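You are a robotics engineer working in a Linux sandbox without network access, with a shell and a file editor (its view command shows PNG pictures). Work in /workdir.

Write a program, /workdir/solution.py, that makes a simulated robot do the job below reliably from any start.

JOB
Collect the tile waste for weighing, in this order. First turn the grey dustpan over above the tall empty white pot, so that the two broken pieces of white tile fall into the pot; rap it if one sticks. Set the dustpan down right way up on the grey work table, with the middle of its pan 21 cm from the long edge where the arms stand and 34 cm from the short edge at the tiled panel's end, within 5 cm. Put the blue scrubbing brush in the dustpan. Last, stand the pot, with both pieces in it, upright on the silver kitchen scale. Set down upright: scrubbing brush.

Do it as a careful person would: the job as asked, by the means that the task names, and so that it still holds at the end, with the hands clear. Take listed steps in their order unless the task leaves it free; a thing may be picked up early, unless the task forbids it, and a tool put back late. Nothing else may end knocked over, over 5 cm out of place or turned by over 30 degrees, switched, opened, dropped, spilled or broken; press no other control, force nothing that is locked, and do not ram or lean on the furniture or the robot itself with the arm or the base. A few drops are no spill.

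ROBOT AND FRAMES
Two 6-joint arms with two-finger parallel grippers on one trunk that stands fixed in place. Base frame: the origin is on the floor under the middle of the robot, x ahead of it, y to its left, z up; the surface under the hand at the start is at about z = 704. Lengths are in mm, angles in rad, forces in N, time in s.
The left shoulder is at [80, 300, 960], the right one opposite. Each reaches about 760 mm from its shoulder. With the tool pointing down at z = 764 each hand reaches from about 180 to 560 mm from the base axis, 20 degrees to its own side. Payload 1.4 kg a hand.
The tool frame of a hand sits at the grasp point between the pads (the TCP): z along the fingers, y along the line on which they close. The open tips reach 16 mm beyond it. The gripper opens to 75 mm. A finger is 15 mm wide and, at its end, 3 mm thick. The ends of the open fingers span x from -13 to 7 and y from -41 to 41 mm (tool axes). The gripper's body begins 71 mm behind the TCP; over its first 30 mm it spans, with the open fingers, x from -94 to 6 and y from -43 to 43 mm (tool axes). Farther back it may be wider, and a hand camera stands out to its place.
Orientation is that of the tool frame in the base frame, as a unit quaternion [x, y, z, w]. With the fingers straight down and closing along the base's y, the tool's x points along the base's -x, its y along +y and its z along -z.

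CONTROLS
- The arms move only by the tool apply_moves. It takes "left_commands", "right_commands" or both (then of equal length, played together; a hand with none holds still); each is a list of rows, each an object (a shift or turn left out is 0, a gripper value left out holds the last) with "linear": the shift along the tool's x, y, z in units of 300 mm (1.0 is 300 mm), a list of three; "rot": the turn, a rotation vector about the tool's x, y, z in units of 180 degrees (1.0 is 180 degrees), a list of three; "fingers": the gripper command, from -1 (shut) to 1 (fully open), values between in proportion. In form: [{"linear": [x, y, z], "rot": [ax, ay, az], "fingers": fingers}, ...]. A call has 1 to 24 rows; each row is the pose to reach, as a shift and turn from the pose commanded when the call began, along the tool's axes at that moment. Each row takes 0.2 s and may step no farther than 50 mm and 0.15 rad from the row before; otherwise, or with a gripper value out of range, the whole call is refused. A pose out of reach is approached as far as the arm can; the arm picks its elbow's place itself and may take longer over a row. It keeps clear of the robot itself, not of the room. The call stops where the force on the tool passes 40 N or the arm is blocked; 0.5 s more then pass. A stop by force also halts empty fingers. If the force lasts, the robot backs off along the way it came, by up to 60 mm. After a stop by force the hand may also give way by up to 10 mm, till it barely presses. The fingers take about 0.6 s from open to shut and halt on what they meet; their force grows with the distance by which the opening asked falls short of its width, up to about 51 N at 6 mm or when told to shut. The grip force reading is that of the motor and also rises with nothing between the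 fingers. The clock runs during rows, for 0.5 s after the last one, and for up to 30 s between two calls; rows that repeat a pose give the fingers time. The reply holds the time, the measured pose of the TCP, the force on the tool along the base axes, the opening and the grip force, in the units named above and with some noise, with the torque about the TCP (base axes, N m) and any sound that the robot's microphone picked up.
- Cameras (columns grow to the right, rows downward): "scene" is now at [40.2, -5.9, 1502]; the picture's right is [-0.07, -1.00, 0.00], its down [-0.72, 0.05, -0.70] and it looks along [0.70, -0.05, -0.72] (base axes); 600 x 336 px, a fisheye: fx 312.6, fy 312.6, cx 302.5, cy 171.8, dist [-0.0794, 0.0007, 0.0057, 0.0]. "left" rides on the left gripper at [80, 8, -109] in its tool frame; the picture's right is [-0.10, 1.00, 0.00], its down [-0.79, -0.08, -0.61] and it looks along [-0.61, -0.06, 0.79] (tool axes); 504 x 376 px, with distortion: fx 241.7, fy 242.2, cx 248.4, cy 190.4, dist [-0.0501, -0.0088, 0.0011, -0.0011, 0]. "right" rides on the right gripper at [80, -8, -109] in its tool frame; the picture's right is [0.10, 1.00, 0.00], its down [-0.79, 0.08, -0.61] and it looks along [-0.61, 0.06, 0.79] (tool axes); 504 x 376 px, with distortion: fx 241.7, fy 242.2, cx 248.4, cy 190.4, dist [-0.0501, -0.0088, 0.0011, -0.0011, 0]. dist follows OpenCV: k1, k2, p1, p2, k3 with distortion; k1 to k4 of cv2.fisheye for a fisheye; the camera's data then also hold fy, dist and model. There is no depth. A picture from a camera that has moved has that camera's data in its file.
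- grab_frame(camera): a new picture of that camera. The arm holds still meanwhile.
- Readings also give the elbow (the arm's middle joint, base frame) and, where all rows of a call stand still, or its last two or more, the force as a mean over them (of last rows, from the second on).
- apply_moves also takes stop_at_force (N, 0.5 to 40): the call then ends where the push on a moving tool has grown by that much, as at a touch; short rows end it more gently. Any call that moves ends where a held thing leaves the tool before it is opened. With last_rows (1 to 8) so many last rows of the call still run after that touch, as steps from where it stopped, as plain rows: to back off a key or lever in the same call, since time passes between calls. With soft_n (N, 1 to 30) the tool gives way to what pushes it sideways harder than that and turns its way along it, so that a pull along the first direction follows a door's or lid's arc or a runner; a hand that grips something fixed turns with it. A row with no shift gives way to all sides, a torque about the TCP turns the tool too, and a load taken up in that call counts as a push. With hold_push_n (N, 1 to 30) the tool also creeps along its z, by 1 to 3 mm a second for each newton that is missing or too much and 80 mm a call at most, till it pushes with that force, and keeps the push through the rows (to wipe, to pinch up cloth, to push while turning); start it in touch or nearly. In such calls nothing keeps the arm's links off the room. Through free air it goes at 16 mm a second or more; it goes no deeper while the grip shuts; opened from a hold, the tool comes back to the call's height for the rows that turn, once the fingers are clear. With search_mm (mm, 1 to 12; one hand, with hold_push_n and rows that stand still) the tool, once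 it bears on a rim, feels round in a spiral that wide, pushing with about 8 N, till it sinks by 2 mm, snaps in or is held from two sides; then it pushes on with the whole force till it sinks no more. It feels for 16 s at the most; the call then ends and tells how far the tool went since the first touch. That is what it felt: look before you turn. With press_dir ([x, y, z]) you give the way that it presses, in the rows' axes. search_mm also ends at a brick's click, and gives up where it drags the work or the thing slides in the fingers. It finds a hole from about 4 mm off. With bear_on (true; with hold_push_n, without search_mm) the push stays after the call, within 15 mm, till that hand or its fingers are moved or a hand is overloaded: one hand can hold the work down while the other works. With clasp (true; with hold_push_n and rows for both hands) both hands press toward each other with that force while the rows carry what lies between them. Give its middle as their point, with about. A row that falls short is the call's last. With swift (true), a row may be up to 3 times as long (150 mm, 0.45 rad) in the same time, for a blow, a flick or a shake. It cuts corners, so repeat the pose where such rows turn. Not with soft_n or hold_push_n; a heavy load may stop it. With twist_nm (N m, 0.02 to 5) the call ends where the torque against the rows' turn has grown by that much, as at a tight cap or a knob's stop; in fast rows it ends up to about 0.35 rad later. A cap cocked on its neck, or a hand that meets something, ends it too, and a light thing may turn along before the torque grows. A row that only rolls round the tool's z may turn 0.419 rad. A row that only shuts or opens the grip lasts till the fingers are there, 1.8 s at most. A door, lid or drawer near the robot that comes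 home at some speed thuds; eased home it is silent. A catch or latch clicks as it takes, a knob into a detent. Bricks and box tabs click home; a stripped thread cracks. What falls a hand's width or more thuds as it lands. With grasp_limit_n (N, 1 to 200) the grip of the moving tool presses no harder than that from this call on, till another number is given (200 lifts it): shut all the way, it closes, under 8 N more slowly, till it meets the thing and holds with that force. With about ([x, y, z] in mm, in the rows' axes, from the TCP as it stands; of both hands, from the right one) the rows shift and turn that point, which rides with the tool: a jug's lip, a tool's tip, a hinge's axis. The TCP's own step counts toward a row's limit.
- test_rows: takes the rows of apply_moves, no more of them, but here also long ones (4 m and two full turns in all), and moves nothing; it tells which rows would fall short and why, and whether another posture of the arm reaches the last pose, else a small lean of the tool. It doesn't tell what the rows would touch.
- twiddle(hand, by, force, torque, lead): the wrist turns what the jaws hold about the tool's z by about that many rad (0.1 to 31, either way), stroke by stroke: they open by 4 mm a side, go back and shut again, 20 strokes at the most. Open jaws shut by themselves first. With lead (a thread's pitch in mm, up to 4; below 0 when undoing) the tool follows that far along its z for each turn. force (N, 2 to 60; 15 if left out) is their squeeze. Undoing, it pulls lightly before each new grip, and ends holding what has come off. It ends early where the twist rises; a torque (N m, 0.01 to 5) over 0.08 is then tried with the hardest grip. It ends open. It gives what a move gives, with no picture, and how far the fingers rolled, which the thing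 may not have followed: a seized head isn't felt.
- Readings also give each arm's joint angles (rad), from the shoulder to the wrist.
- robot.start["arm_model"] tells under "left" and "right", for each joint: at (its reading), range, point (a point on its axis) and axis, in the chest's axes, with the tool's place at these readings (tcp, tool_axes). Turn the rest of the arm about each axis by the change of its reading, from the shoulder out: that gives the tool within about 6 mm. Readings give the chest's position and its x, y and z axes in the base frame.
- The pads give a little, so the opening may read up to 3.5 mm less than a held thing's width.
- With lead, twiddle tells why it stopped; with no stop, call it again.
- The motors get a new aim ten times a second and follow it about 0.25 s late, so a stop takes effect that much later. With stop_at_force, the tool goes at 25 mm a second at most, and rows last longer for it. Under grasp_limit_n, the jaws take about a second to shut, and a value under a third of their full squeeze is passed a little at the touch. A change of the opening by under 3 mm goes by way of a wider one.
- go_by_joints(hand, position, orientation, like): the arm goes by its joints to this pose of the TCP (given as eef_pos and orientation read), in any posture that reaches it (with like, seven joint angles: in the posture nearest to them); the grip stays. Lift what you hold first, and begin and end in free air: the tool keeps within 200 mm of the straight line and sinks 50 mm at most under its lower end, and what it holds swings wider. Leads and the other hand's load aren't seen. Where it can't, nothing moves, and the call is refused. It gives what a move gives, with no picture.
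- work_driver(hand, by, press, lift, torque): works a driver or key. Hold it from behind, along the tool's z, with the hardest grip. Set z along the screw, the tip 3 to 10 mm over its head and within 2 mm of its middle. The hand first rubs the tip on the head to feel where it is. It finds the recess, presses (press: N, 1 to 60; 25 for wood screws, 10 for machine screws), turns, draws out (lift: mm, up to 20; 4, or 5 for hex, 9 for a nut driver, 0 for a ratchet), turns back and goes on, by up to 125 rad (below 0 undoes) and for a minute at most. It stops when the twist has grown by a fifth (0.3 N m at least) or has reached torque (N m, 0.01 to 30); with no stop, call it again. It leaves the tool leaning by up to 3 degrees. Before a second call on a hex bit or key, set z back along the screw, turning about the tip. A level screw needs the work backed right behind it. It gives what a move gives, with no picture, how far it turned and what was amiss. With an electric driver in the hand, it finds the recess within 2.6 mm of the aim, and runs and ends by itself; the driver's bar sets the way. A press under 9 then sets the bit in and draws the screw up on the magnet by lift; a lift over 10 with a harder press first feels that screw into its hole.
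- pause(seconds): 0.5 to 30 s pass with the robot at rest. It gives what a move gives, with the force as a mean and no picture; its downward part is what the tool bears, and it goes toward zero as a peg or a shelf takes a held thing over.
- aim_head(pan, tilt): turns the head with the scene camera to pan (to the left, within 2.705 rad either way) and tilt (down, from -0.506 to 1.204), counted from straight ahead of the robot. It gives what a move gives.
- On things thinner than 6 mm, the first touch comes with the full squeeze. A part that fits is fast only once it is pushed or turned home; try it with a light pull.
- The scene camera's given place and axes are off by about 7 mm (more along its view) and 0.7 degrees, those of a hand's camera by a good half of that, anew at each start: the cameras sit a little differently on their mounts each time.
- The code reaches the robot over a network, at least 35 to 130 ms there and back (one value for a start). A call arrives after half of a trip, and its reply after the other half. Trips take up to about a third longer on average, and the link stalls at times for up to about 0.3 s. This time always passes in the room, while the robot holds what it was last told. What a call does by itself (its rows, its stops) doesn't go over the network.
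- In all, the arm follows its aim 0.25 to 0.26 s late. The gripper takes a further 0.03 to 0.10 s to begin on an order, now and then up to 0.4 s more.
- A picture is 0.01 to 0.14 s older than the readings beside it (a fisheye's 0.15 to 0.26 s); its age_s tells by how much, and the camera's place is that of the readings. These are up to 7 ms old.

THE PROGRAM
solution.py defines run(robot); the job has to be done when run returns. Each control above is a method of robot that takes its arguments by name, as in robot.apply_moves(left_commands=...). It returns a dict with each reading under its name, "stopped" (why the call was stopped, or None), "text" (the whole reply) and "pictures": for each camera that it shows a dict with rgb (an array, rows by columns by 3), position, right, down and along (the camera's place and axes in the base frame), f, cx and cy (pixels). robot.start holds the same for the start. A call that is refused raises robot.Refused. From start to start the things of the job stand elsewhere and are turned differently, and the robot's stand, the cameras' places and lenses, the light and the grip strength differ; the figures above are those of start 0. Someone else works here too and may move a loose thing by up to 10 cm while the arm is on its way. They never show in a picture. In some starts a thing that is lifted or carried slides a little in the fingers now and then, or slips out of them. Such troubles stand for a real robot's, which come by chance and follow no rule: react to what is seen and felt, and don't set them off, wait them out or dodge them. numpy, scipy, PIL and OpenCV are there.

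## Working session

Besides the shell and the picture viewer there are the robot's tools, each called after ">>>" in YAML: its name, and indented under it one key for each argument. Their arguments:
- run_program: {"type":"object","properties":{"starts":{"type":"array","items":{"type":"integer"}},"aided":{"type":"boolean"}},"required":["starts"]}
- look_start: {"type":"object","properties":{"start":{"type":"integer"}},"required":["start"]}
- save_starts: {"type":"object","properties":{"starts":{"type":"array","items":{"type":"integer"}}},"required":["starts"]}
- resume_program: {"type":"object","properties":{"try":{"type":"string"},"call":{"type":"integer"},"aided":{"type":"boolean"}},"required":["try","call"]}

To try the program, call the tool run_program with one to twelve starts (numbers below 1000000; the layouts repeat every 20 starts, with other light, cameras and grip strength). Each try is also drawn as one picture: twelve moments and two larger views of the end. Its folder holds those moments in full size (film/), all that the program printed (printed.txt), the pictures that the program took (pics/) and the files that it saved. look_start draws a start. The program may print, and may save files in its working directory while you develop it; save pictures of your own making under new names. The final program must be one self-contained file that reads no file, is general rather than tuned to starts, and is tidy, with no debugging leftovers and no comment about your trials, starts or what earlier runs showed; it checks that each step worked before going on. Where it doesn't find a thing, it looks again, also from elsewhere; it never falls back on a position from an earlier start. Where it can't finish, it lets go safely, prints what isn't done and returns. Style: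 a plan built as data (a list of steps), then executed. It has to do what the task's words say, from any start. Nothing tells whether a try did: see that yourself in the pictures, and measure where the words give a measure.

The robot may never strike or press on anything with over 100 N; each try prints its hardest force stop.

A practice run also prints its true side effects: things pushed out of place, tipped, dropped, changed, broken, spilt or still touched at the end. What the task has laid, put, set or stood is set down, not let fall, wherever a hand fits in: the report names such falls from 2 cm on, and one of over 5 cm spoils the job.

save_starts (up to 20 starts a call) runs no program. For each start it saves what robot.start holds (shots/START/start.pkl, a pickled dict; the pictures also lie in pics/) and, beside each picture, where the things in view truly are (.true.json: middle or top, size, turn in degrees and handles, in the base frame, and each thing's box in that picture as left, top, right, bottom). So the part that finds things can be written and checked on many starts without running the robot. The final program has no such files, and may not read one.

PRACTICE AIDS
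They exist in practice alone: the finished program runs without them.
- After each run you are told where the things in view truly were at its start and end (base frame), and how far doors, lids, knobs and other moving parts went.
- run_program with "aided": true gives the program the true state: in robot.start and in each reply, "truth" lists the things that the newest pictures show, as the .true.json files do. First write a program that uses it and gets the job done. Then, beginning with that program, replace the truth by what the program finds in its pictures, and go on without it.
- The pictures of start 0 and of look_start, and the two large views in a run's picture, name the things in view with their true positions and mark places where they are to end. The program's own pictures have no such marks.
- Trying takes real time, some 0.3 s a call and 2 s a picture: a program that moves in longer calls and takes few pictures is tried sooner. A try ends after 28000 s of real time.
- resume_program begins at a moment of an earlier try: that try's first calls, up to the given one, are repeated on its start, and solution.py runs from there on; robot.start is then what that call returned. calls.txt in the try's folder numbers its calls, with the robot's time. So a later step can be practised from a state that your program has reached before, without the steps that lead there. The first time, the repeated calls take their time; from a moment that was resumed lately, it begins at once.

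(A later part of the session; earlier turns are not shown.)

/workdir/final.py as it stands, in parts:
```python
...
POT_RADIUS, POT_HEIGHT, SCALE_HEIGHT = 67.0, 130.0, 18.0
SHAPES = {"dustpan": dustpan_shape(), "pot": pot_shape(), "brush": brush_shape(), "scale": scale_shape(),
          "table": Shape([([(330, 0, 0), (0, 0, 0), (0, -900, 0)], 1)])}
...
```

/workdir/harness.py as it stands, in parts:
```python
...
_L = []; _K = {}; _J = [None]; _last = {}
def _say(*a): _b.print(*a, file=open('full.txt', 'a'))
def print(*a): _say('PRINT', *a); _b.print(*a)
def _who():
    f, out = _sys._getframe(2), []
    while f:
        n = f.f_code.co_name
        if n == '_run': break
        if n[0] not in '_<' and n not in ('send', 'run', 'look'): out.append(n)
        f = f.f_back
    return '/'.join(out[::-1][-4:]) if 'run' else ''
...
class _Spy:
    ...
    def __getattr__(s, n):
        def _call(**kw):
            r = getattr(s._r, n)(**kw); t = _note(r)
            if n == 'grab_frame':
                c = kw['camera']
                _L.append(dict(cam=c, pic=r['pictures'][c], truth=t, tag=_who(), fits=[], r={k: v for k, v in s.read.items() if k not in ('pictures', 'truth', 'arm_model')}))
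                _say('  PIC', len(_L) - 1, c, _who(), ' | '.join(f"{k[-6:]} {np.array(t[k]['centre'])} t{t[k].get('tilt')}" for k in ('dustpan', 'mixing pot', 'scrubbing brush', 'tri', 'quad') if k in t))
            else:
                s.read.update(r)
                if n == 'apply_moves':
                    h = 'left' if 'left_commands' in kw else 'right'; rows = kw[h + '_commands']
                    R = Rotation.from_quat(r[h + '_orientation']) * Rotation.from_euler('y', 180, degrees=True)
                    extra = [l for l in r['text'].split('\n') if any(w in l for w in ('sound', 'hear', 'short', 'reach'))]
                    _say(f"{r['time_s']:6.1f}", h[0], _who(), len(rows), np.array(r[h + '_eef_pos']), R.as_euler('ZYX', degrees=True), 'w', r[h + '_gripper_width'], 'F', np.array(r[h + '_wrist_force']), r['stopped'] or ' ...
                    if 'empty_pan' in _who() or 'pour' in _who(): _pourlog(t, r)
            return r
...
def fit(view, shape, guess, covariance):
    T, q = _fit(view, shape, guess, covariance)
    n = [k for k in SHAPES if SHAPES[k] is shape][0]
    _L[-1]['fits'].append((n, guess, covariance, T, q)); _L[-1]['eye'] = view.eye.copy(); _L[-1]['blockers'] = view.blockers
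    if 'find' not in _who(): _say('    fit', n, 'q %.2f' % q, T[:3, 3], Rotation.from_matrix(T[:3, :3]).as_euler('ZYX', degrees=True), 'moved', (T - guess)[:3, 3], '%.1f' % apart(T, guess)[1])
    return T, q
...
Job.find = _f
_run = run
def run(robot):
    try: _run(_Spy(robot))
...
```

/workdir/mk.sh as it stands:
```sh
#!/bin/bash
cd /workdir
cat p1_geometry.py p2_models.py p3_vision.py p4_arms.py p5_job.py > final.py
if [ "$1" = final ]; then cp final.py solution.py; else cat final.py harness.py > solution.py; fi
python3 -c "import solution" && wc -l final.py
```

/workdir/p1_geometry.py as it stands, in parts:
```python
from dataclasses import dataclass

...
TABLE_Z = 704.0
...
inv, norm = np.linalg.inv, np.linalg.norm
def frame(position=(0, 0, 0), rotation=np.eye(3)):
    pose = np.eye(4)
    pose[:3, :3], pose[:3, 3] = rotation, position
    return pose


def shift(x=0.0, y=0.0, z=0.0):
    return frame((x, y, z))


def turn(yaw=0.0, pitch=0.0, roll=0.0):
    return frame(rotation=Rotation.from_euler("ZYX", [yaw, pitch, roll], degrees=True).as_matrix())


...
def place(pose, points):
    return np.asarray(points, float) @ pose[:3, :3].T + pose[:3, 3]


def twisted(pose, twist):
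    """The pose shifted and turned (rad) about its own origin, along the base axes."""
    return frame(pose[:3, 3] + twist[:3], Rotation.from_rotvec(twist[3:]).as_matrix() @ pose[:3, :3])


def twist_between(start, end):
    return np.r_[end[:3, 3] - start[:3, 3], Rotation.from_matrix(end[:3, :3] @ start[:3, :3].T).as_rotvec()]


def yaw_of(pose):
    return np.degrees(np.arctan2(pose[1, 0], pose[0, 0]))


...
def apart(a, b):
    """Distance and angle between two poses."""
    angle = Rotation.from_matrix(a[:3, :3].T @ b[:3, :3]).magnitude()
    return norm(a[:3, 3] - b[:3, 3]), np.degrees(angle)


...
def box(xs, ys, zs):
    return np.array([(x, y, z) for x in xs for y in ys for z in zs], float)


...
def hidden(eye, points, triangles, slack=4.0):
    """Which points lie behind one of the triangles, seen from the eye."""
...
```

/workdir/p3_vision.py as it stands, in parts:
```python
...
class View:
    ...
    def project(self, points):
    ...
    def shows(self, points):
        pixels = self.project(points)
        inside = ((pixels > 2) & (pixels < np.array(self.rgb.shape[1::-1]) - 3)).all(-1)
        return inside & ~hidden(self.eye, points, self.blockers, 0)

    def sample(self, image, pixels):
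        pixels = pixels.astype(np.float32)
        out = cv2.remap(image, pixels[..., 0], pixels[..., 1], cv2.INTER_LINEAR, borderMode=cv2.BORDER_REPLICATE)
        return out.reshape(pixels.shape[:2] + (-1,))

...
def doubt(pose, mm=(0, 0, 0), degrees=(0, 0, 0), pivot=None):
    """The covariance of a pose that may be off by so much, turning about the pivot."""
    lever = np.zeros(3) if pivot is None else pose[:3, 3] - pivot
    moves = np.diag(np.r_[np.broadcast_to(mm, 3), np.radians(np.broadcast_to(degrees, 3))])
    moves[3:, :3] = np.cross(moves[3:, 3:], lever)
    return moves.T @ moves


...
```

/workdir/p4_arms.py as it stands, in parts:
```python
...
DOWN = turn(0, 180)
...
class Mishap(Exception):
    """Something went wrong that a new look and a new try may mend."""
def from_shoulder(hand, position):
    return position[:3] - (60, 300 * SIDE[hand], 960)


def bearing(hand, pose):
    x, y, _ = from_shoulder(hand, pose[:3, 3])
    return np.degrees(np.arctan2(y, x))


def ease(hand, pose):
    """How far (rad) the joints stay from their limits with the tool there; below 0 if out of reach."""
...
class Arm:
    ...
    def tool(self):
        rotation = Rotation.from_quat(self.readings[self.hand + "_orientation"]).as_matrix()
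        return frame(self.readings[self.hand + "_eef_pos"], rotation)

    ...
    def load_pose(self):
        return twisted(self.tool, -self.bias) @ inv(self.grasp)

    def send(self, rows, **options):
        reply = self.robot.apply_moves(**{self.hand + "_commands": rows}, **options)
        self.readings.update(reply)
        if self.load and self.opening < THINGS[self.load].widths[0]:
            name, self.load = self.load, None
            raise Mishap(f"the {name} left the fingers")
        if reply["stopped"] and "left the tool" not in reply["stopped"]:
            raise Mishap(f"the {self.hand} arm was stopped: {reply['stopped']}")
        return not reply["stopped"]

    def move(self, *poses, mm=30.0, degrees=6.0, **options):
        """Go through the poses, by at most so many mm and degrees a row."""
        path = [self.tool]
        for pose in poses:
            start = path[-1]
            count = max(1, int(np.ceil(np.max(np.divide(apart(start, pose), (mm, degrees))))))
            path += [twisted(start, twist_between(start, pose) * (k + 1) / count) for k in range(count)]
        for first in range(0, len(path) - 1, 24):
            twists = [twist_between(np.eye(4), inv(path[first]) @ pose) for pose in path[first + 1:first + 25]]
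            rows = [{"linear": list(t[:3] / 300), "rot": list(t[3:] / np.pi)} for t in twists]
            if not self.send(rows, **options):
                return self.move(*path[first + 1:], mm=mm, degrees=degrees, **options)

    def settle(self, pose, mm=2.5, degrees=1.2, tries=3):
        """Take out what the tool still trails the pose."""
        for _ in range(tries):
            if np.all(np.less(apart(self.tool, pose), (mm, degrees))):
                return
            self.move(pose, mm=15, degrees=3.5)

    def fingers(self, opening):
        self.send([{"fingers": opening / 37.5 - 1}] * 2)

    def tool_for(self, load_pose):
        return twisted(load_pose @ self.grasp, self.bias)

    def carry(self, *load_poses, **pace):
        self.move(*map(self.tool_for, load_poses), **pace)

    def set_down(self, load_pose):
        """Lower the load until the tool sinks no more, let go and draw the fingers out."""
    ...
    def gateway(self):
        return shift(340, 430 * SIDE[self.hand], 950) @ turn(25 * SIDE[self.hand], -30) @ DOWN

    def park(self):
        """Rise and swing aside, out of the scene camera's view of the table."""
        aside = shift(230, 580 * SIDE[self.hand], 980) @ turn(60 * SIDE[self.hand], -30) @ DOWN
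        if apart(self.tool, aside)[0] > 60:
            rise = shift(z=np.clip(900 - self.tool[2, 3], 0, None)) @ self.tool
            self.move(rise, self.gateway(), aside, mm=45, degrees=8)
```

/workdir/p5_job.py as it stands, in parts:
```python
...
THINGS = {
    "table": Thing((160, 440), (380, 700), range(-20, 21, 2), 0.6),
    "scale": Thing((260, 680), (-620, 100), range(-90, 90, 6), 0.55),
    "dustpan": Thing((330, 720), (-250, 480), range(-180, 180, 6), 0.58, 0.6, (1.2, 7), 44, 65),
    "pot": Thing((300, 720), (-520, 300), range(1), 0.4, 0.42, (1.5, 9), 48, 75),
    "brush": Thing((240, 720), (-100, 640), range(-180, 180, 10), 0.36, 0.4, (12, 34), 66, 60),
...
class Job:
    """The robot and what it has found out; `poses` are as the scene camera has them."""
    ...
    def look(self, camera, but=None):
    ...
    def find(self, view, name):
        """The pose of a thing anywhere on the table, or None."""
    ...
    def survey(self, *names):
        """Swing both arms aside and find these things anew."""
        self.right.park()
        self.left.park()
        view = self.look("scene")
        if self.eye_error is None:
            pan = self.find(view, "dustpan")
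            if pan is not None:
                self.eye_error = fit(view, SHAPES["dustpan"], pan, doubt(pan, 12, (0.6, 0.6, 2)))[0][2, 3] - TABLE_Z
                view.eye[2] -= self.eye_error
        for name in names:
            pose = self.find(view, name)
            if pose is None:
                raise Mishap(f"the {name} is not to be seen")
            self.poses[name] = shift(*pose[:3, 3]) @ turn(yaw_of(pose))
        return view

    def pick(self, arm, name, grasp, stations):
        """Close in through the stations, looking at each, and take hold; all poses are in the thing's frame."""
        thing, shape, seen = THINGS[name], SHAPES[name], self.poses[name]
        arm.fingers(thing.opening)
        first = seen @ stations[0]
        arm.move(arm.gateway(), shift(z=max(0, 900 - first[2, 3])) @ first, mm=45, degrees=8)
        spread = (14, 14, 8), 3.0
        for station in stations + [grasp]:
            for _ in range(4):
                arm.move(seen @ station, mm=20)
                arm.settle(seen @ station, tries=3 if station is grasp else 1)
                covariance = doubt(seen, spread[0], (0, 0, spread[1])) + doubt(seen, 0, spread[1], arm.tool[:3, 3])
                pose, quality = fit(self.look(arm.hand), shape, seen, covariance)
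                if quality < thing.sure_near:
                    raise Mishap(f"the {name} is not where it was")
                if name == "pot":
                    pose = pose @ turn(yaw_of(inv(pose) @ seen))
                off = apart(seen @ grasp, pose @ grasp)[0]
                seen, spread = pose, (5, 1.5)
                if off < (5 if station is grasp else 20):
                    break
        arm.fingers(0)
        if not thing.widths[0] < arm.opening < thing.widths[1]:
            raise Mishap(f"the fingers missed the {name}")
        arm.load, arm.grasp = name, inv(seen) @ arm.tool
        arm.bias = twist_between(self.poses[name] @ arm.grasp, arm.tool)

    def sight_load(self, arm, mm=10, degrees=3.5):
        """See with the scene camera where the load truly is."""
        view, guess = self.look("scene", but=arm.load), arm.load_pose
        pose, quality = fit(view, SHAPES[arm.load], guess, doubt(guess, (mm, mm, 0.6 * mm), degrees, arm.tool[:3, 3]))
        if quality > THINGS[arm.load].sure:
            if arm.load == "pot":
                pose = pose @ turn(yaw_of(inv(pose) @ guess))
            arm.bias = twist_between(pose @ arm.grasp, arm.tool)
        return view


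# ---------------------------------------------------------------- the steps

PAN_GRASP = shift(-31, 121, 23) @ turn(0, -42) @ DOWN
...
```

View /workdir/pics/a.png

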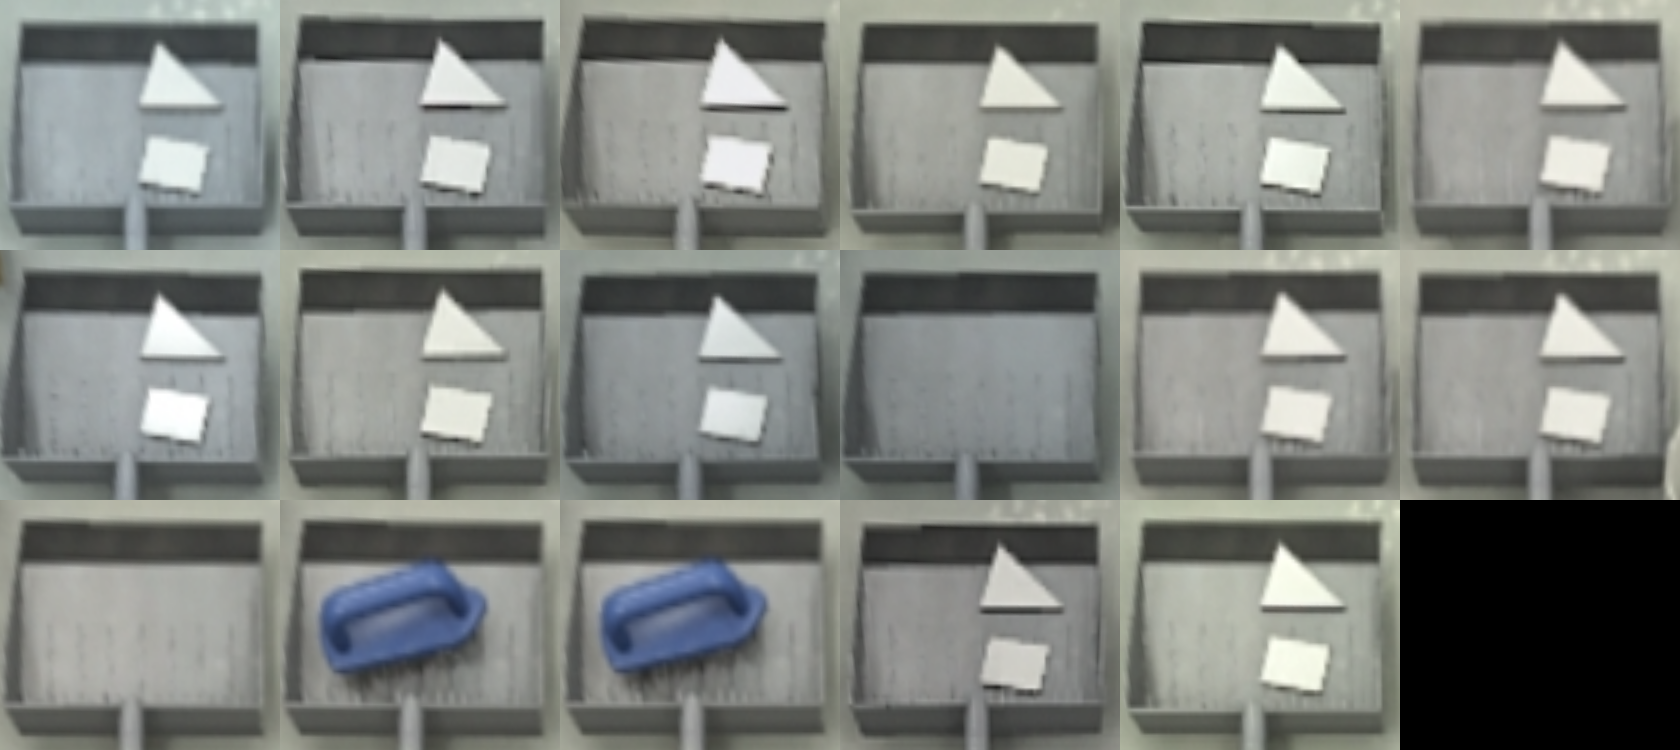

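```bash
cd /workdir && python3 - <<'E'
s=open('p4_arms.py').read()
a=s.index("    def send(self"); b=s.index("    def settle(self")
s=s[:a]+'''    def send(self, rows, **options):
        """Play the rows; returns how many of them are done with."""
        reply = self.robot.apply_moves(**{self.hand + "_commands": rows}, **options)
        self.readings.update(reply)
        if self.load and self.opening < THINGS[self.load].widths[0]:
            name, self.load = self.load, None
            raise Mishap(f"the {name} left the fingers")
        if reply["stopped"]:
            if "left the tool" not in reply["stopped"]:
                raise Mishap(f"the {self.hand} arm was stopped: {reply['stopped']}")
            return 1
        short = re.search(r"as far as the arm can: rows? (\\d+)", reply["text"])
        return int(short.group(1)) if short else len(rows)

    def move(self, *poses, mm=30.0, degrees=6.0, **options):
        """Go through the poses, by at most so many mm and degrees a row."""
        path = [self.tool]
        for pose in poses:
            start = path[-1]
            count = max(1, int(np.ceil(np.max(np.divide(apart(start, pose), (mm, degrees))))))
            path += [twisted(start, twist_between(start, pose) * (k + 1) / count) for k in range(count)]
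        while len(path) > 1:
            twists = [twist_between(np.eye(4), inv(path[0]) @ pose) for pose in path[1:25]]
            done = self.send([{"linear": list(t[:3] / 300), "rot": list(t[3:] / np.pi)} for t in twists], **options)
            path = path[done:]
            if done < len(twists):
                ahead = [pose for pose in path[2:] if ease(self.hand, pose) > 0] or path[-1:]
                return self.move(*ahead, mm=mm, degrees=degrees, **options) if retry else None

'''.replace("def move(self, *poses, mm=30.0, degrees=6.0, **options)","def move(self, *poses, mm=30.0, degrees=6.0, retries=3, **options)").replace('''            if done < len(twists):
                ahead = [pose for pose in path[2:] if ease(self.hand, pose) > 0] or path[-1:]
                return self.move(*ahead, mm=mm, degrees=degrees, **options) if retry else None
''','''            if done < len(twists):
                ahead = [pose for pose in path[1:] if ease(self.hand, pose) > 0.1]
                if ahead and not retries:
                    raise Mishap(f"the {self.hand} arm cannot follow its way")
                return ahead and self.move(*ahead, mm=mm, degrees=degrees, retries=retries - 1, **options)
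''')+s[b:]
open('p4_arms.py','w').write(s)
s=open('p1_geometry.py').read()
s=s.replace("from dataclasses","import re\nfrom dataclasses")
open('p1_geometry.py','w').write(s)

s=open('p3_vision.py').read()
s+='''

def pieces_in(view, pan):
    """The middles, in the pan's frame, of the bright or brown patches on its floor, the foremost first."""
    cell = 2.0
    grid = np.stack(np.meshgrid(np.arange(-72, 128, cell), np.arange(-116, 117, cell), [9], indexing="ij"), -1)[:, :, 0]
    points = place(pan, grid)
    clear = view.shows(points.reshape(-1, 3)) & ~hidden(place(inv(pan), view.eye), grid.reshape(-1, 3), SHAPES["dustpan"].walls)
    clear = cv2.erode(clear.reshape(grid.shape[:2]).astype(np.uint8), np.ones((5, 5))) > 0
    tones = view.sample(view.tones, view.project(points))
    tones -= np.median(tones[clear & (grid[..., 0] < 88)], 0)
    marked = clear & ((tones[..., 0] > 17) | (tones[..., 1] - tones[..., 2] > 25))
    marked = cv2.morphologyEx(marked.astype(np.uint8), cv2.MORPH_OPEN, np.ones((7, 7)))
    count, labels = cv2.connectedComponents(marked)
    patches = [grid[labels == k] for k in range(1, count)]
    return [patch.mean(0) for patch in sorted(patches, key=lambda p: -p[:, 0].max()) if len(patch) * cell ** 2 > 700]
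'''
open('p3_vision.py','w').write(s)

s=open('p5_job.py').read()
a=s.index("    def pick(self")
s=s[:a]+'''    def pick(self, arm, name, grasp, stations):
        """Close in through the stations, looking at each, and take hold; all poses are in the thing's frame."""
        thing, shape, seen = THINGS[name], SHAPES[name], self.poses[name]
        arm.fingers(thing.opening)
        first = seen @ stations[0]
        arm.move(arm.gateway(), shift(z=max(0, 900 - first[2, 3])) @ first, mm=45, degrees=8)
        mm, degrees = (14, 14, 8), 3.0
        for station in stations + [grasp]:
            for _ in range(4):
                arm.move(seen @ station, mm=20)
                arm.settle(seen @ station, tries=3 if station is grasp else 1)
                covariance = doubt(seen, mm, (0, 0, degrees)) + doubt(seen, 0, degrees, arm.tool[:3, 3])
                pose, quality = fit(self.look(arm.hand), shape, seen, covariance)
                if quality < thing.sure_near:
                    raise Mishap(f"the {name} is not where it was")
                pose = unspun(name, pose, seen)
                off = apart(seen @ grasp, pose @ grasp)[0]
                seen, (mm, degrees) = pose, (5, 1.5) if station is stations[0] else (4, 0.8)
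                if off < (5 if station is grasp else 25):
                    break
        arm.fingers(0)
        if not thing.widths[0] < arm.opening < thing.widths[1]:
            raise Mishap(f"the fingers missed the {name}")
        arm.load, arm.grasp = name, inv(seen) @ arm.tool
        arm.bias = twist_between(self.poses[name] @ arm.grasp, arm.tool)

    def sight_load(self, arm, mm=10, degrees=3.5):
        """See with the scene camera where the load truly is."""
        view, guess = self.look("scene", but=arm.load), arm.load_pose
        pose, quality = fit(view, SHAPES[arm.load], guess, doubt(guess, (mm, mm, 0.6 * mm), degrees, arm.tool[:3, 3]))
        if quality > THINGS[arm.load].sure:
            arm.bias = twist_between(unspun(arm.load, pose, guess) @ arm.grasp, arm.tool)
        return view

    def follow(self, name):
        """Keep up with a thing that stands partly hidden under a load."""
        view, guess = self.look("scene"), self.poses[name]
        pose, quality = fit(view, SHAPES[name], guess, doubt(guess, (8, 8, 1), (0.3, 0.3, 1)))
        if quality < THINGS[name].sure:
            pose = self.find(view, name)
        if pose is not None:
            self.poses[name] = upright(pose)

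    def let_go(self):
        """Put back what the hands hold, and take them clear."""
        for arm in (self.left, self.right):
            if arm.load:
                home = self.poses[arm.load]
                arm.carry(shift(z=max(0, arm.load_pose[2, 3] - home[2, 3])) @ home, shift(z=25) @ home, mm=20, degrees=5)
                arm.set_down(home)
            else:
                arm.fingers(max(arm.opening, 45))
            arm.park()


def upright(pose):
    return shift(*pose[:3, 3]) @ turn(yaw_of(pose))


def unspun(name, pose, guess):
    """The pot looks alike from all sides, so it keeps the turn it was given."""
    return pose @ turn(yaw_of(inv(pose) @ guess)) if name == "pot" else pose


# ---------------------------------------------------------------- the steps

PAN_GRASP = shift(-31, 121, 23) @ turn(0, -42) @ DOWN
PAN_STATIONS = [shift(-69, -61, 92) @ PAN_GRASP, shift(-14, 0, 57) @ PAN_GRASP]
POUR_RANGE = 580


@dataclass
class Tip:
    """A pose of the dustpan over the pot."""
    spout: tuple              # the point of the pan's frame that is over the middle of the pot
    height: float             # of that point above the rim
    angles: tuple             # yaw from the arm's bearing, pitch, roll
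    pace: float               # degrees a row on the way there
    sighted: bool = False     # checked by the scene camera before going on

    def pose(self, pot, lift=0):
        yaw, pitch, roll = self.angles
        over = shift(*pot[:3, 3]) @ shift(z=POT_HEIGHT + self.height + lift)
        options = {more: over @ turn(bearing("left", pot) + yaw + more, pitch, roll) @ inv(shift(*self.spout))
                   for more in range(-20, 21, 2)}
        return options[max(options, key=lambda more: min(0.3, ease("left", options[more] @ PAN_GRASP)) - 0.004 * abs(more))]


def tilting(y):
    """What lies on the lip slides off it, at this y of the pan's frame."""
    return [Tip((150, y, 0), 40, (15, 1, 0), 5, True), Tip((150, y, 0), 25, (15, 12, 0), 3, True),
            Tip((150, y, 0), 8, (15, 30, 0), 1.2), Tip((145, y, 0), 28, (8, 15, 0), 3)]


# What the lip's ridge holds back gathers in the right corner, and leaves from there as the pan turns over.
TURNING = [Tip((135, -115, 0), 32, (-12, 15, 30), 3), Tip((135, -118, 4), 28, (-18, 15, 52), 3, True),
           Tip((132, -120, 8), 22, (-20, 25, 70), 3, True), Tip((130, -120, 12), 16, (-24, 38, 82), 2.5),
           Tip((128, -120, 15), 14, (-20, 44, 93), 2), Tip((128, -120, 15), 14, (-10, 45, 106), 1.5),
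           Tip((128, -120, 15), 16, (2, 43, 120), 2)]


def pot_grasp(pot):
    """On the right side of the rim, deep and leaning like the wall; in the frame of a pot with no yaw."""
    return turn(bearing("right", pot) - 8) @ shift(0, -62, 94) @ turn(0, 0, 5) @ turn(0, -20) @ DOWN


def carry_pot(job, spot, rise):
    arm = job.right
    start = job.poses["pot"] = shift(*job.poses["pot"][:3, 3])
    grasp = pot_grasp(start)
    job.pick(arm, "pot", grasp, [shift(0, 25, 135) @ grasp, shift(z=75) @ grasp])
    spot = spot @ turn(bearing("right", spot) - bearing("right", start))
    arm.carry(shift(z=rise + 10) @ start, mm=12)
    arm.settle(arm.tool_for(shift(z=rise) @ start), 6, 3, 1)
    above = shift(z=start[2, 3] + rise - spot[2, 3]) @ spot
    arm.carry(above, mm=20)
    job.sight_load(arm, 8, 3)
    arm.settle(arm.tool_for(above), 3, 2, 2)
    arm.set_down(spot)
    job.poses["pot"] = spot


def pan_goal(job):
    """The pan's frame with the middle of the pan 210 mm from the long edge and 340 mm from the short one."""
    return job.poses["table"] @ shift(210, -340) @ shift(-10)


def gap(points, pose, xs, ys):
    """The distance of points from a rectangle in the pose's frame."""
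    local = place(inv(pose), points)[..., :2]
    return norm(local - np.clip(local, (xs[0], ys[0]), (xs[1], ys[1])), axis=-1)


def pan_gap(points, pan):
    return np.minimum(gap(points, pan, (-80, 133), (-122, 122)), gap(points, pan, (-209, -80), (-12, 12)))


def pour_distance(position):
    return norm(from_shoulder("left", position)[:2])


def bring_pot_near(job):
    job.survey("table", "scale", "dustpan", "pot", "brush")
    start = job.poses["pot"][:3, 3]
    if pour_distance(start) < POUR_RANGE:
        return
    spots = start + box(range(-160, 41, 5), range(-60, 161, 5), [0])
    ways = start + np.linspace(0.3, 1, 8)[:, None, None] * (spots - start)
    room = np.min([pan_gap(ways, job.poses["dustpan"]).min(0), pan_gap(spots, pan_goal(job)),
                   gap(spots, job.poses["scale"], (-110, 110), (-85, 85)),
                   place(inv(job.poses["table"]), spots)[:, 0] + 15], 0) - POT_RADIUS
    excess = np.array([max(0, pour_distance(s) - POUR_RANGE + 35) for s in spots])
    spot = spots[np.argmin(excess + 3 * np.maximum(0, 28 - room) + 0.1 * norm(spots - start, axis=1))]
    carry_pot(job, shift(*spot), 20)


def pot_is_near(job):
    job.survey("pot")
    return pour_distance(job.poses["pot"][:3, 3]) < POUR_RANGE + 25


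def lift_pan(job, height):
    arm = job.left
    job.survey("dustpan", "pot", "brush")
    job.pick(arm, "dustpan", PAN_GRASP, PAN_STATIONS)
    arm.move(shift(10, 0, 55) @ twisted(arm.tool, np.radians([0, 0, 0, -6, -3, 0])), mm=12)
    arm.carry(shift(z=height) @ job.poses["dustpan"], mm=25)
    return job.sight_load(arm)


def tip_pan(job, tips):
    arm = job.left
    for tip in tips:
        arm.carry(tip.pose(job.poses["pot"]), degrees=tip.pace)
        if tip.sighted:
            job.sight_load(arm)
            job.follow("pot")
            arm.settle(arm.tool_for(tip.pose(job.poses["pot"])), 5, 2.5, 2)


def empty_pan(job):
    arm = job.left
    view = job.sight_load(arm) if arm.load else lift_pan(job, POT_HEIGHT + 50)
    pieces = pieces_in(view, arm.load_pose)
    job.follow("pot")
    tip_pan(job, tilting(np.clip(pieces[0][1] - 4, -85, 40) if pieces else -40) + TURNING)
    back = [tip.pose(job.poses["pot"], lift) for tip, lift in zip(TURNING[::-1], (5, 12, 20, 25, 25, 25, 25))]
    arm.carry(*back, tilting(-60)[0].pose(job.poses["pot"], 20), mm=35, degrees=6)


def pan_is_empty(job):
    return not pieces_in(job.sight_load(job.left), job.left.load_pose)


def place_pan(job):
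    arm, goal = job.left, pan_goal(job)
    if not arm.load:
        lift_pan(job, 40)
    arm.carry(shift(z=arm.load_pose[2, 3] - TABLE_Z) @ goal, mm=35, degrees=7)
    job.sight_load(arm)
    arm.carry(shift(z=30) @ goal, mm=20)
    job.sight_load(arm)
    arm.settle(arm.tool_for(shift(z=25) @ goal), 4, 2, 2)
    arm.set_down(goal)
    job.poses["dustpan"] = goal


def pan_is_placed(job):
    job.survey("dustpan")
    return apart(job.poses["dustpan"], pan_goal(job))[0] < 28


def place_brush(job):
    job.survey("brush")
    arm, brush, pan = job.left, job.poses["brush"], job.poses["dustpan"]

    def comfort(option):
        grasp, spot, penalty = option
        poses = [shift(z=z) @ base @ grasp for base in (brush, spot) for z in (0, 80)]
        return min(0.3, *(ease("left", pose) for pose in poses)) - penalty

    options = [(shift(-10, 0, 71) @ turn(flip, lean) @ DOWN, pan @ shift(0, 0, 3) @ turn(across + skew),
                0.003 * abs(lean) + 0.002 * abs(skew))
               for flip in (0, 180) for lean in (0, -10, 10, -20, -30) for across in (90, -90) for skew in (0, -15, 15)]
    grasp, spot, _ = max(options, key=comfort)
    job.pick(arm, "brush", grasp, [shift(z=85) @ grasp, shift(z=45) @ grasp])
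    arm.carry(shift(z=80) @ brush, mm=15)
    above = shift(z=75) @ spot
    swing = yaw_of(above @ grasp @ DOWN) - yaw_of(brush @ grasp @ DOWN)
    arm.carry(shift(*(shift(z=80) @ brush + above)[:3, 3] / 2) @ turn(yaw_of(brush) + swing / 2), above, degrees=7)
    job.sight_load(arm, 8, 3)
    arm.settle(arm.tool_for(above), 4, 2, 2)
    arm.set_down(spot)
    job.poses["brush"] = spot


def brush_is_in_pan(job):
    job.survey("dustpan", "brush")
    ends = place(job.poses["brush"], [(-75, 0, 0), (75, 0, 0)])
    return gap(ends, job.poses["dustpan"], (-75, 95), (-118, 118)).max() == 0


def scale_middle(job):
    return shift(*place(job.poses["scale"], (18, 0, SCALE_HEIGHT)))


def weigh_pot(job):
    job.survey("pot", "scale")
    carry_pot(job, scale_middle(job), 45)


def pot_is_on_scale(job):
    job.survey("pot")
    return apart(job.poses["pot"], scale_middle(job))[0] < 25


PLAN = [
    ("bring the pot within the left arm's range", bring_pot_near, pot_is_near),
    ("turn the dustpan over above the pot", empty_pan, pan_is_empty),
    ("set the dustpan down at its place", place_pan, pan_is_placed),
    ("put the brush in the dustpan", place_brush, brush_is_in_pan),
    ("stand the pot on the scale", weigh_pot, pot_is_on_scale),
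]


def run(robot):
    job = Job(robot)
    for index, (title, act, worked) in enumerate(PLAN):
        for _ in range(4):
            try:
                act(job)
                if worked(job):
                    break
                print(f"Once more: {title}.")
            except Mishap as mishap:
                print(f"Once more: {title}, as {mishap}.")
                job.let_go()
        else:
            job.let_go()
            print("Not done:", "; ".join(step[0] for step in PLAN[index:]))
            return
    print("Done.")
'''
s=s.replace("self.poses[name] = shift(*pose[:3, 3]) @ turn(yaw_of(pose))","self.poses[name] = upright(pose)")
open('p5_job.py','w').write(s)
s=open('harness.py').read()
s=s.replace("if 'empty_pan' in _who() or 'pour' in _who()","if 'empty_pan' in _who() or 'tip_pan' in _who()")
s=s.replace("_run = run\n","_pin = pieces_in\ndef pieces_in(view, pan):\n    p = _pin(view, pan); _L[-1]['pan'] = pan; _say('    pieces', np.array(p).round().tolist()); return p\n_run = run\n")
open('harness.py','w').write(s)
E
./mk.sh
```

```text
848 final.py
```

>>> run_program:
  starts: [15,8,2]
  aided: true

```text
start 15: the program ran to its end; ended at 179 s after 108 calls; force stops 0; side effects: none; picture: runs/021_start15/film.png
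truly, at the start (base frame, mm): dustpan middle [492.0, 197.0, 736.0], turned 0.0 degrees; mixing pot middle [482.0, -44.0, 769.0], turned 179.0 degrees; broken tile piece middle [600.0, 154.0, 714.0], turned -90.0 degrees; broken tile piece middle [512.0, 162.0, 711.0], turned -90.0 degrees; work table front strip top [430.0, -70.0, 704.0], turned -90.0 degrees; scrubbing brush middle [367.0, 441.0, 746.0], turned -143.0 degrees; dustpan top [530.0, 197.0, 709.0], turned 0.0 degrees; kitchen scale pan top [448.0, -273.0, 722.0], turned -90.0 degrees; kitchen scale tare button middle [344.0, -328.0, 723.0], slid to -0.0 (shut 0.0, open 2.0); kitchen scale middle [430.0, -273.0, 713.0], turned -90.0 degrees; rubber mallet middle [650.0, -183.0, 733.0], turned -87.0 degrees; tiling sponge middle [680.0, 425.0, 727.0]; notched spreader middle [650.0, -624.0, 739.0], turned -86.0 degrees
truly, at the end (base frame, mm): dustpan middle [465.0, 192.0, 736.0], turned -1.0 degrees; mixing pot middle [460.0, -277.0, 787.0], turned 146.0 degrees; work table front strip top [430.0, -70.0, 704.0], turned -90.0 degrees; scrubbing brush middle [505.0, 190.0, 750.0], turned 89.0 degrees; dustpan top [503.0, 192.0, 709.0], turned -1.0 degrees; lifter lever middle [409.0, -740.0, 766.0], turned to 48.0 degrees (shut 48.0, open 0.0); suction lifter middle [430.0, -740.0, 760.0], turned -90.0 degrees; kitchen scale middle [430.0, -273.0, 713.0], turned -90.0 degrees
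truly, parts that move: kitchen scale tare button slides from 0 (shut) to 2 (open) mm: -0 at the start, -0 to -0 on the way, -0 at the end; lifter lever turns from 48 (shut) to 0 (open) degrees: 48 at the start, 48 to 48 on the way, 48 at the end
Done.

start 8: the program ran to its end; ended at 206 s after 137 calls; force stops 0; side effects: none; picture: runs/021_start8/film.png
truly, at the start (base frame, mm): dustpan middle [507.0, 50.0, 736.0], turned 0.0 degrees; mixing pot middle [448.0, -222.0, 769.0], turned 39.0 degrees; broken tile piece middle [615.0, 7.0, 714.0], turned -90.0 degrees; broken tile piece middle [527.0, 15.0, 711.0], turned -90.0 degrees; work table front strip top [480.0, -120.0, 704.0], turned -90.0 degrees; scrubbing brush middle [554.0, 377.0, 746.0], turned 155.0 degrees; dustpan top [545.0, 50.0, 709.0], turned 0.0 degrees; kitchen scale pan top [463.0, -420.0, 722.0], turned -90.0 degrees; kitchen scale middle [445.0, -420.0, 713.0], turned -90.0 degrees; kitchen scale tare button middle [359.0, -475.0, 723.0], slid to -0.0 (shut 0.0, open 2.0); rubber mallet middle [665.0, -330.0, 733.0], turned -87.0 degrees; tiling sponge middle [730.0, 375.0, 727.0]
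truly, at the end (base frame, mm): dustpan middle [512.0, 137.0, 736.0], turned -1.0 degrees; mixing pot middle [470.0, -427.0, 787.0], turned 5.0 degrees; work table front strip top [480.0, -120.0, 704.0], turned -90.0 degrees; scrubbing brush middle [556.0, 131.0, 750.0], turned 105.0 degrees; dustpan top [550.0, 137.0, 709.0], turned -1.0 degrees; kitchen scale pan top [463.0, -420.0, 722.0], turned -90.0 degrees; kitchen scale tare button middle [359.0, -475.0, 723.0], slid to -0.0 (shut 0.0, open 2.0); kitchen scale middle [445.0, -420.0, 713.0], turned -90.0 degrees; lifter lever middle [459.0, -790.0, 766.0], turned to 48.0 degrees (shut 48.0, open 0.0); suction lifter middle [480.0, -790.0, 760.0], turned -90.0 degrees
truly, parts that move: kitchen scale tare button slides from 0 (shut) to 2 (open) mm: -0 at the start, -0 to -0 on the way, -0 at the end; lifter lever turns from 48 (shut) to 0 (open) degrees: 48 at the start, 48 to 48 on the way, 48 at the end
Done.

start 2: the program ran to its end; ended at 163 s after 106 calls; force stops 0; side effects: none; picture: runs/021_start2/film.png
truly, at the start (base frame, mm): dustpan middle [442.0, 148.0, 736.0], turned 0.0 degrees; mixing pot middle [438.0, -151.0, 769.0], turned 176.0 degrees; broken tile piece middle [550.0, 105.0, 714.0], turned -90.0 degrees; broken tile piece middle [462.0, 113.0, 711.0], turned -90.0 degrees; work table front strip top [380.0, -70.0, 704.0], turned -90.0 degrees; scrubbing brush middle [320.0, 444.0, 746.0], turned -31.0 degrees; dustpan top [480.0, 148.0, 709.0], turned 0.0 degrees; kitchen scale pan top [398.0, -322.0, 722.0], turned -90.0 degrees; kitchen scale middle [380.0, -322.0, 713.0], turned -90.0 degrees; kitchen scale tare button middle [294.0,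 -377.0, 723.0], slid to -0.0 (shut 0.0, open 2.0); rubber mallet middle [600.0, -232.0, 733.0], turned -87.0 degrees; tiling sponge middle [630.0, 425.0, 727.0]; notched spreader middle [600.0, -624.0, 739.0], turned -86.0 degrees
truly, at the end (base frame, mm): dustpan middle [413.0, 190.0, 736.0], turned -1.0 degrees; mixing pot middle [406.0, -326.0, 787.0], turned 156.0 degrees; broken tile piece middle [408.0, -324.0, 737.0], turned -50.0 degrees; work table front strip top [380.0, -70.0, 704.0], turned -90.0 degrees; scrubbing brush middle [448.0, 184.0, 750.0], turned 87.0 degrees; dustpan top [451.0, 190.0, 709.0], turned -1.0 degrees; kitchen scale pan top [398.0, -322.0, 722.0], turned -90.0 degrees; lifter lever middle [359.0, -740.0, 766.0], turned to 48.0 degrees (shut 48.0, open 0.0); suction lifter middle [380.0, -740.0, 760.0], turned -90.0 degrees; kitchen scale middle [380.0, -322.0, 713.0], turned -90.0 degrees
truly, parts that move: kitchen scale tare button slides from 0 (shut) to 2 (open) mm: -0 at the start, -0 to -0 on the way, -0 at the end; lifter lever turns from 48 (shut) to 0 (open) degrees: 48 at the start, 48 to 48 on the way, 48 at the end
Done.
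```

```bash
cd /workdir && for s in 15 8 2; do grep -E "TRUE|heard|reach|pieces|fit (pot|dustpan)" <(sed -n '/lift_pan\/sight_load/,/pan_is_empty/p' runs/021_start$s/full.txt) | sed 's/.*heard/heard/; s/ *TRUE pan//; s/in pan//g; s/\. / /g;s/\.\]/]/g; s/  */ /g' | cut -c1-170; echo; done
```

```text
 fit dustpan q 0.77 [502.8 219.9 878.3] [ 0.7 2 -0.5] moved [ 1.4 0.4 -1.3] 1.3
 pieces [[67.0, -32.0, 9.0], [-12.0, -34.0, 9.0]]
 fit pot q 0.70 [466.5 -29.8 710.4] [1.1 0.2 0.1] moved [-1.8 0.2 0.7] 0.3
 [-25.9 1.9 3.5] corner [-20 -84 34] tri [ 71 -42 10] pot [-82 -5 50] quad [-17 -35 8] pot [-170 2 51]
 fit dustpan q 0.71 [351.2 69.2 877.7] [-24.7 1.9 3.2] moved [ 0.6 -2.6 -4.3] 1.7
 fit pot q 0.60 [469.6 -31.6 710.5] [ 1.2 -0 -0 ] moved [ 3.1 -1.8 0.1] 0.1
 [-25.2 1.4 1.4] corner [-22 -89 43] tri [ 70 -43 10] pot [-85 -10 55] quad [-17 -36 7] pot [-172 -3 55]
 [-25.6 10.5 3.2] corner [-21 -90 40] tri [ 70 -42 13] pot [-79 -10 67] quad [-16 -36 10] pot [-165 -5 80]
 fit dustpan q 0.77 [348.7 60.5 904.4] [-24.1 11.3 -0.6] moved [-0.9 -1.1 2.5] 0.9
 fit pot q 0.57 [468.5 -31.6 710.5] [ 1.2 -0 -0 ] moved [-1.2 0 -0 ] 0.1
 [-23.8 11.9 -1.5] corner [-18 -85 39] tri [ 70 -44 9] pot [-79 -6 58] quad [-17 -36 7] pot [-165 2 73]
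heard: thud
 [-24.9 26.9 0.6] corner [ -5 -83 37] tri [ 211 -41 -139] pot [ 2 -0 -122] quad [ 65 -34 8] pot [-62 5 75]
 [-31 15.9 -1.2] corner [-13 -90 31] tri [ 190 -29 -140] pot [ 2 0 -122] quad [ 64 -35 8] pot [-77 -3 55]
 [-51.3 12.5 29.7] corner [ 3 -10 47] tri [ 169 -194 -148] pot [ 2 1 -122] quad [ 63 -89 7] pot [-62 16 83]
 [-56.5 16.6 52.2] corner [-8 1 10] tri [ 180 -220 -75] pot [ 2 1 -122] quad [ 63 -89 9] pot [-66 15 59]
 fit dustpan q 0.76 [476.1 101.9 973.1] [-56.4 17.2 51 ] moved [ 6.2 0.9 -6.3] 1.2
 fit pot q 0.56 [467.8 -33.7 709.8] [ 1.3 -0.1 -0.2] moved [-0.7 -2.1 -0.7] 0.2
 [-57.1 14.6 53.7] corner [-3 -2 26] quad [ 63 -89 8] pot [-63 12 74]
 [-59.8 23.3 71.4] corner [ 6 1 34] quad [ 63 -88 8] pot [-44 5 93]
 fit dustpan q 0.66 [ 472.3 50.7 1029.7] [-58.7 24 69.6] moved [ 1.9 -2.1 1.9] 1.5
 fit pot q 0.65 [465.5 -33.2 710.3] [1.3 0.3 0.1] moved [-2.2 0.5 0.5] 0.4
 [-60 24.7 71.2] corner [-1 1 14] quad [ 62 -90 7] pot [-51 5 73]
 [-60.5 24 72.4] corner [ 1 3 19] quad [ 62 -89 9] pot [-50 5 78]
 [-63.3 34.8 85.2] corner [11 11 25] quad [ 63 -89 9] pot [-27 6 92]
heard: thud
 [-59.1 42.6 96.8] corner [-2 26 11] quad [ 197 -205 62] pot [-16 -24 -98]
 [-49.4 41.7 108.9] corner [ 9 25 22] quad [ 211 -217 71] pot [ -8 -11 -115]
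 [-33 40.3 122.3] corner [10 28 18] quad [ 203 -200 93] pot [ -10 -8 -115]
 [-43.4 9.9 20.9] corner [-37 -47 55] quad [ 190 -145 -165] pot [ -9 -10 -115]
 [-26.3 2.5 1.7] corner [-60 -57 58] quad [ 190 -77 -171] pot [ -11 -7 -115]

 fit dustpan q 0.80 [537.3 65.1 877.8] [ 0.7 1 -0.7] moved [-2.6 1.2 -0.3] 0.6
 pieces [[66.0, -36.0, 9.0], [-11.0, -36.0, 9.0]]
 fit pot q 0.65 [ 433.4 -158.9 711.1] [8.9 0.1 0 ] moved [-1.5 -0.4 1.2] 0.1
 [-35.9 0.4 4 ] corner [-14 -73 33] tri [ 70 -43 11] pot [-77 5 48] quad [-18 -35 7] pot [-164 13 46]
 fit dustpan q 0.76 [341.5 -33.6 882.7] [-35.8 -0.8 3.5] moved [-3.9 1.7 -0.3] 0.6
 fit pot q 0.51 [ 437.4 -158.1 711 ] [ 8.9 0 -0 ] moved [ 4 0.8 -0.1] 0.0
 [-36.6 1.8 0.8] corner [-18 -84 40] tri [ 70 -43 10] pot [-82 -6 52] quad [-17 -35 8] pot [-168 2 53]
 [-34.9 11.8 -2.4] corner [ -8 -78 43] tri [ 70 -43 7] pot [-69 1 59] quad [-18 -35 5] pot [-155 9 74]
 fit dustpan q 0.71 [343.8 -42.8 903.2] [-35.1 11.4 0.3] moved [-0.5 -1.7 -0.5] 1.0
 fit pot q 0.53 [ 438.1 -158.4 711 ] [ 8.8 -0 0 ] moved [ 0.7 -0.3 0 ] 0.1
 [-35.2 12.1 -0.4] corner [ -8 -76 36] tri [ 70 -44 9] pot [-69 2 57] quad [-17 -36 7] pot [-154 10 73]
 [-36 12.1 0.1] corner [-11 -79 32] tri [ 70 -43 9] pot [-70 -0 53] quad [-18 -35 8] pot [-156 8 70]
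heard: thud
 [-35.9 29 -0.8] corner [-16 -72 28] tri [ 222 -46 -121] pot [ 2 2 -122] quad [ 65 -37 7] pot [-73 12 66]
 [-43 17.7 2.2] corner [-25 -74 14] tri [ 201 -50 -123] pot [ 2 2 -122] quad [ 65 -36 10] pot [-87 11 46]
 [-63.5 13.8 28 ] corner [-12 -8 44] tri [ 186 -187 -143] pot [ 1 3 -122] quad [ 63 -89 8] pot [-75 18 82]
 [-69.6 17 49.9] corner [-21 -5 8] tri [ 192 -207 -81] pot [ 1 3 -122] quad [ 63 -90 8] pot [-79 10 56]
 fit dustpan q 0.72 [468.9 -30.6 974.7] [-70 16.4 51.6] moved [ 4.3 0.2 -5.1] 1.8
 fit pot q 0.56 [ 439.4 -172.9 711.2] [9 0.1 0 ] moved [ 1.3 -14.5 0.2] 0.3
 [-69.4 14.3 51.6] corner [ 0 -4 42] quad [ 63 -89 8] pot [-60 11 89]
 [-68.8 15.9 50.2] corner [-1 -6 26] quad [ 63 -89 8] pot [-60 9 74]
 99.2 l empty_pan/tip_pan/carry/move 8 [ 494.8 -103.8 1132.9] [-110.6 1.8 57.1] w 2.5 F [ 1.8 -2.5 -1 ] left hand out of reach, approached as far as the arm can: row 8 (r
 [-73 24 65.8] corner [ 5 -4 11] quad [ 62 -90 9] pot [-47 2 69]
 fit dustpan q 0.55 [ 461.4 -85.9 1011.9] [-72.4 25.3 63.7] moved [-2.3 0.5 4.3] 4.1
 fit pot q 0.52 [ 439.4 -172.8 711 ] [ 9.1 0 -0.1] moved [-0 0.1 -0.2] 0.2
 100.9 l empty_pan/tip_pan/settle/move 2 [ 490.9 -108.5 1144.2] [-111.5 3.5 58.7] w 2.5 F [-1.9 2.9 -1.9] left hand out of reach, approached as far as the arm can: row 2 
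 [-73.2 25 67.8] corner [ 3 0 18] quad [ 63 -88 8] pot [-46 7 78]
 [-92.6 39.5 80.9] corner [-6 9 3] quad [ 63 -89 9] pot [-38 6 74]
heard: thud
 [-87.5 43.3 89.9] corner [-12 15 9] quad [ 225 -206 21] pot [ -2 -5 -115]
 108.2 l empty_pan/tip_pan/carry/move 10 [ 403.3 -242.7 1134.1] [-129.8 36.2 63.5] w 2.5 F [-2.2 4 -1.6] left hand out of reach, approached as far as the arm can: row 8 (
 [-75.1 44.3 99.8] corner [-3 21 5] quad [ 216 -202 41] pot [ -3 -4 -115]
 109.6 l empty_pan/tip_pan/carry/move 9 [ 387.7 -250.8 1127.3] [-124.8 40.3 66.7] w 2.5 F [-1 2.7 -1.5] left hand out of reach, approached as far as the arm can: row 4 (r
 [-67.7 44.4 107 ] corner [-0 26 5] quad [ 215 -198 55] pot [ -4 -4 -115]
 110.5 l empty_pan/carry/move 24 [ 379.5 -255.8 1123.6] [-122 42.4 68.7] w 2.5 F [ 0.6 -2.5 -2 ] left hand out of reach, approached as far as the arm can: row 1 (row 1: t
 [-63.4 44.3 111.2] corner [ 2 29 6] quad [ 213 -195 64] pot [ -4 -4 -115]
 [-37.2 6.4 6.4] corner [-32 -38 44] quad [ 178 -102 -157] pot [ -5 -1 -115]
 [-34.7 4.8 1.5] corner [-37 -39 46] quad [ 178 -88 -158] pot [ -5 -1 -115]

 fit dustpan q 0.73 [471.3 174.6 881.5] [-0.1 1 0.1] moved [-1.2 0.4 0.1] 1.3
 pieces [[65.0, -32.0, 9.0], [-13.0, -33.0, 9.0]]
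 fit pot q 0.67 [ 438.2 -132.9 708.5] [1.6 0 0.1] moved [-0.6 0.3 0.4] 0.2
 [-34 -1.1 2.8] corner [-21 -76 41] tri [ 70 -43 10] pot [-85 3 53] quad [-18 -35 7] pot [-172 11 49]
 fit dustpan q 0.76 [339.7 -9.6 875.8] [-33.9 -1.1 3.5] moved [ 1.7 -2 -4 ] 1.9
 fit pot q 0.65 [ 440.1 -132.9 708.6] [ 1.3 -0 0 ] moved [1.9 0.1 0.1] 0.3
 [-33.6 -0 -1 ] corner [-17 -84 53] tri [ 69 -43 8] pot [-80 -4 59] quad [-18 -34 6] pot [-167 4 57]
 [-34.4 11 -1.6] corner [-17 -88 49] tri [ 69 -43 9] pot [-78 -8 67] quad [-18 -35 7] pot [-164 -1 81]
 fit dustpan q 0.75 [339.9 -23 900.6] [-34.3 11.5 -0.6] moved [-0.1 -0.9 0 ] 0.7
 fit pot q 0.65 [ 440.5 -133.3 708.6] [ 1.2 -0 0 ] moved [ 0.3 -0.4 0 ] 0.1
 [-33.8 11.9 -1.5] corner [-16 -85 42] tri [ 70 -43 9] pot [-77 -6 61] quad [-17 -35 7] pot [-163 2 76]
heard: thud
 [-33.9 27.9 -3.6] corner [ -5 -89 46] tri [ 220 -24 -137] pot [ 4 1 -122] quad [ 66 -33 8] pot [-64 0 79]
 [-40.8 16 -1.2] corner [-13 -89 31] tri [ 192 -29 -140] pot [ 4 1 -122] quad [ 66 -33 9] pot [-76 1 56]
 [-61.9 13.3 27.1] corner [ -4 -22 58] tri [ 182 -179 -164] pot [ 4 3 -122] quad [ 65 -87 8] pot [-66 6 95]
 [-67.5 17.6 48.7] corner [-12 -18 16] tri [ 189 -203 -98] pot [ 3 3 -122] quad [ 64 -88 7] pot [-68 0 65]
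 fit dustpan q 0.75 [461.5 -9 976.6] [-67.3 18.7 49.5] moved [-3.3 -4.6 1.2] 2.4
 fit pot q 0.58 [ 438.2 -130.4 708.7] [1.3 0.1 0.2] moved [-2.2 2.8 0.1] 0.2
 [-66.8 14.1 51.6] corner [-8 -8 32] tri [ 181 -230 -98] pot [ 3 3 -122] quad [ 64 -89 8] pot [-68 7 78]
 [-68.6 23.5 70.3] corner [-3 2 31] tri [ 200 -252 -46] pot [ 3 3 -122] quad [ 63 -89 9] pot [-54 6 90]
 fit dustpan q 0.53 [ 455.8 -43.3 1024.5] [-67.9 23.6 68.4] moved [-2.1 2.2 -0.1] 2.7
 fit pot q 0.61 [ 437.9 -132.7 709 ] [ 1.2 -0 -0 ] moved [-0.4 -2.2 0.3] 0.1
 [-68.5 25.5 70 ] corner [-9 1 23] tri [ 207 -239 -44] pot [ 3 3 -122] quad [ 63 -88 8] pot [-58 6 84]
 70.5 l empty_pan/tip_pan/carry/move 10 [ 461 -144.9 1146 ] [-116.8 15 60.2] w 2.6 F [-0.6 1.6 -2 ] left hand out of reach, approached as far as the arm can: row 9 (row 9
 [-76.2 34.2 79.1] corner [ 4 -1 14] tri [ 209 -233 -25] pot [ 3 3 -122] quad [ 64 -90 8] pot [-34 -2 81]
 71.9 l empty_pan/tip_pan/carry/move 8 [ 448.3 -164.7 1136.3] [-119.5 20.7 59.6] w 2.6 F [ 1.2 -0.3 -1.7] left hand out of reach, approached as far as the arm can: row 4 
 [-76.7 38.8 83.6] corner [-2 1 4] tri [ 216 -216 -12] pot [ 3 3 -122] quad [ 64 -90 8] pot [-36 -3 73]
 73.1 l empty_pan/tip_pan/carry/move 12 [ 436.2 -174.4 1138.6] [-118.8 23.2 61.3] w 2.6 F [-0.6 1.7 -2.8] left hand out of reach, approached as far as the arm can: row 3 
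 [-74.2 39.5 87.4] corner [1 1 6] tri [ 216 -219 -6] pot [ 3 3 -122] quad [ 65 -88 8] pot [-30 -5 76]
 74.3 l empty_pan/tip_pan/carry/move 13 [ 422.3 -183.8 1133.6] [-117.2 26.6 62.6] w 2.6 F [-0.9 1 -1.5] left hand out of reach, approached as far as the arm can: row 3 (r
 [-70.5 41.2 91.4] corner [-3 0 3] tri [ 220 -212 0] pot [ 3 3 -122] quad [ 65 -88 7] pot [-32 -7 73]
 75.2 l empty_pan/carry/move 24 [ 414.3 -190.6 1133.4] [-115.8 28.7 64.4] w 2.6 F [ 0.6 0.2 -1.8] left hand out of reach, approached as far as the arm can: row 1 (row 1: 
 [-67.8 41.2 95.3] corner [-4 7 1] tri [ 219 -211 12] pot [ 2 5 -123] quad [ 173 -140 32] pot [ 12 -22 -41]
heard: thud
 [-31.8 0.4 -2.9] corner [-33 -38 68] tri [ 178 -84 -187] pot [ 12 -9 -122] quad [ 166 -72 -180] pot [ -1 3 -115]
```

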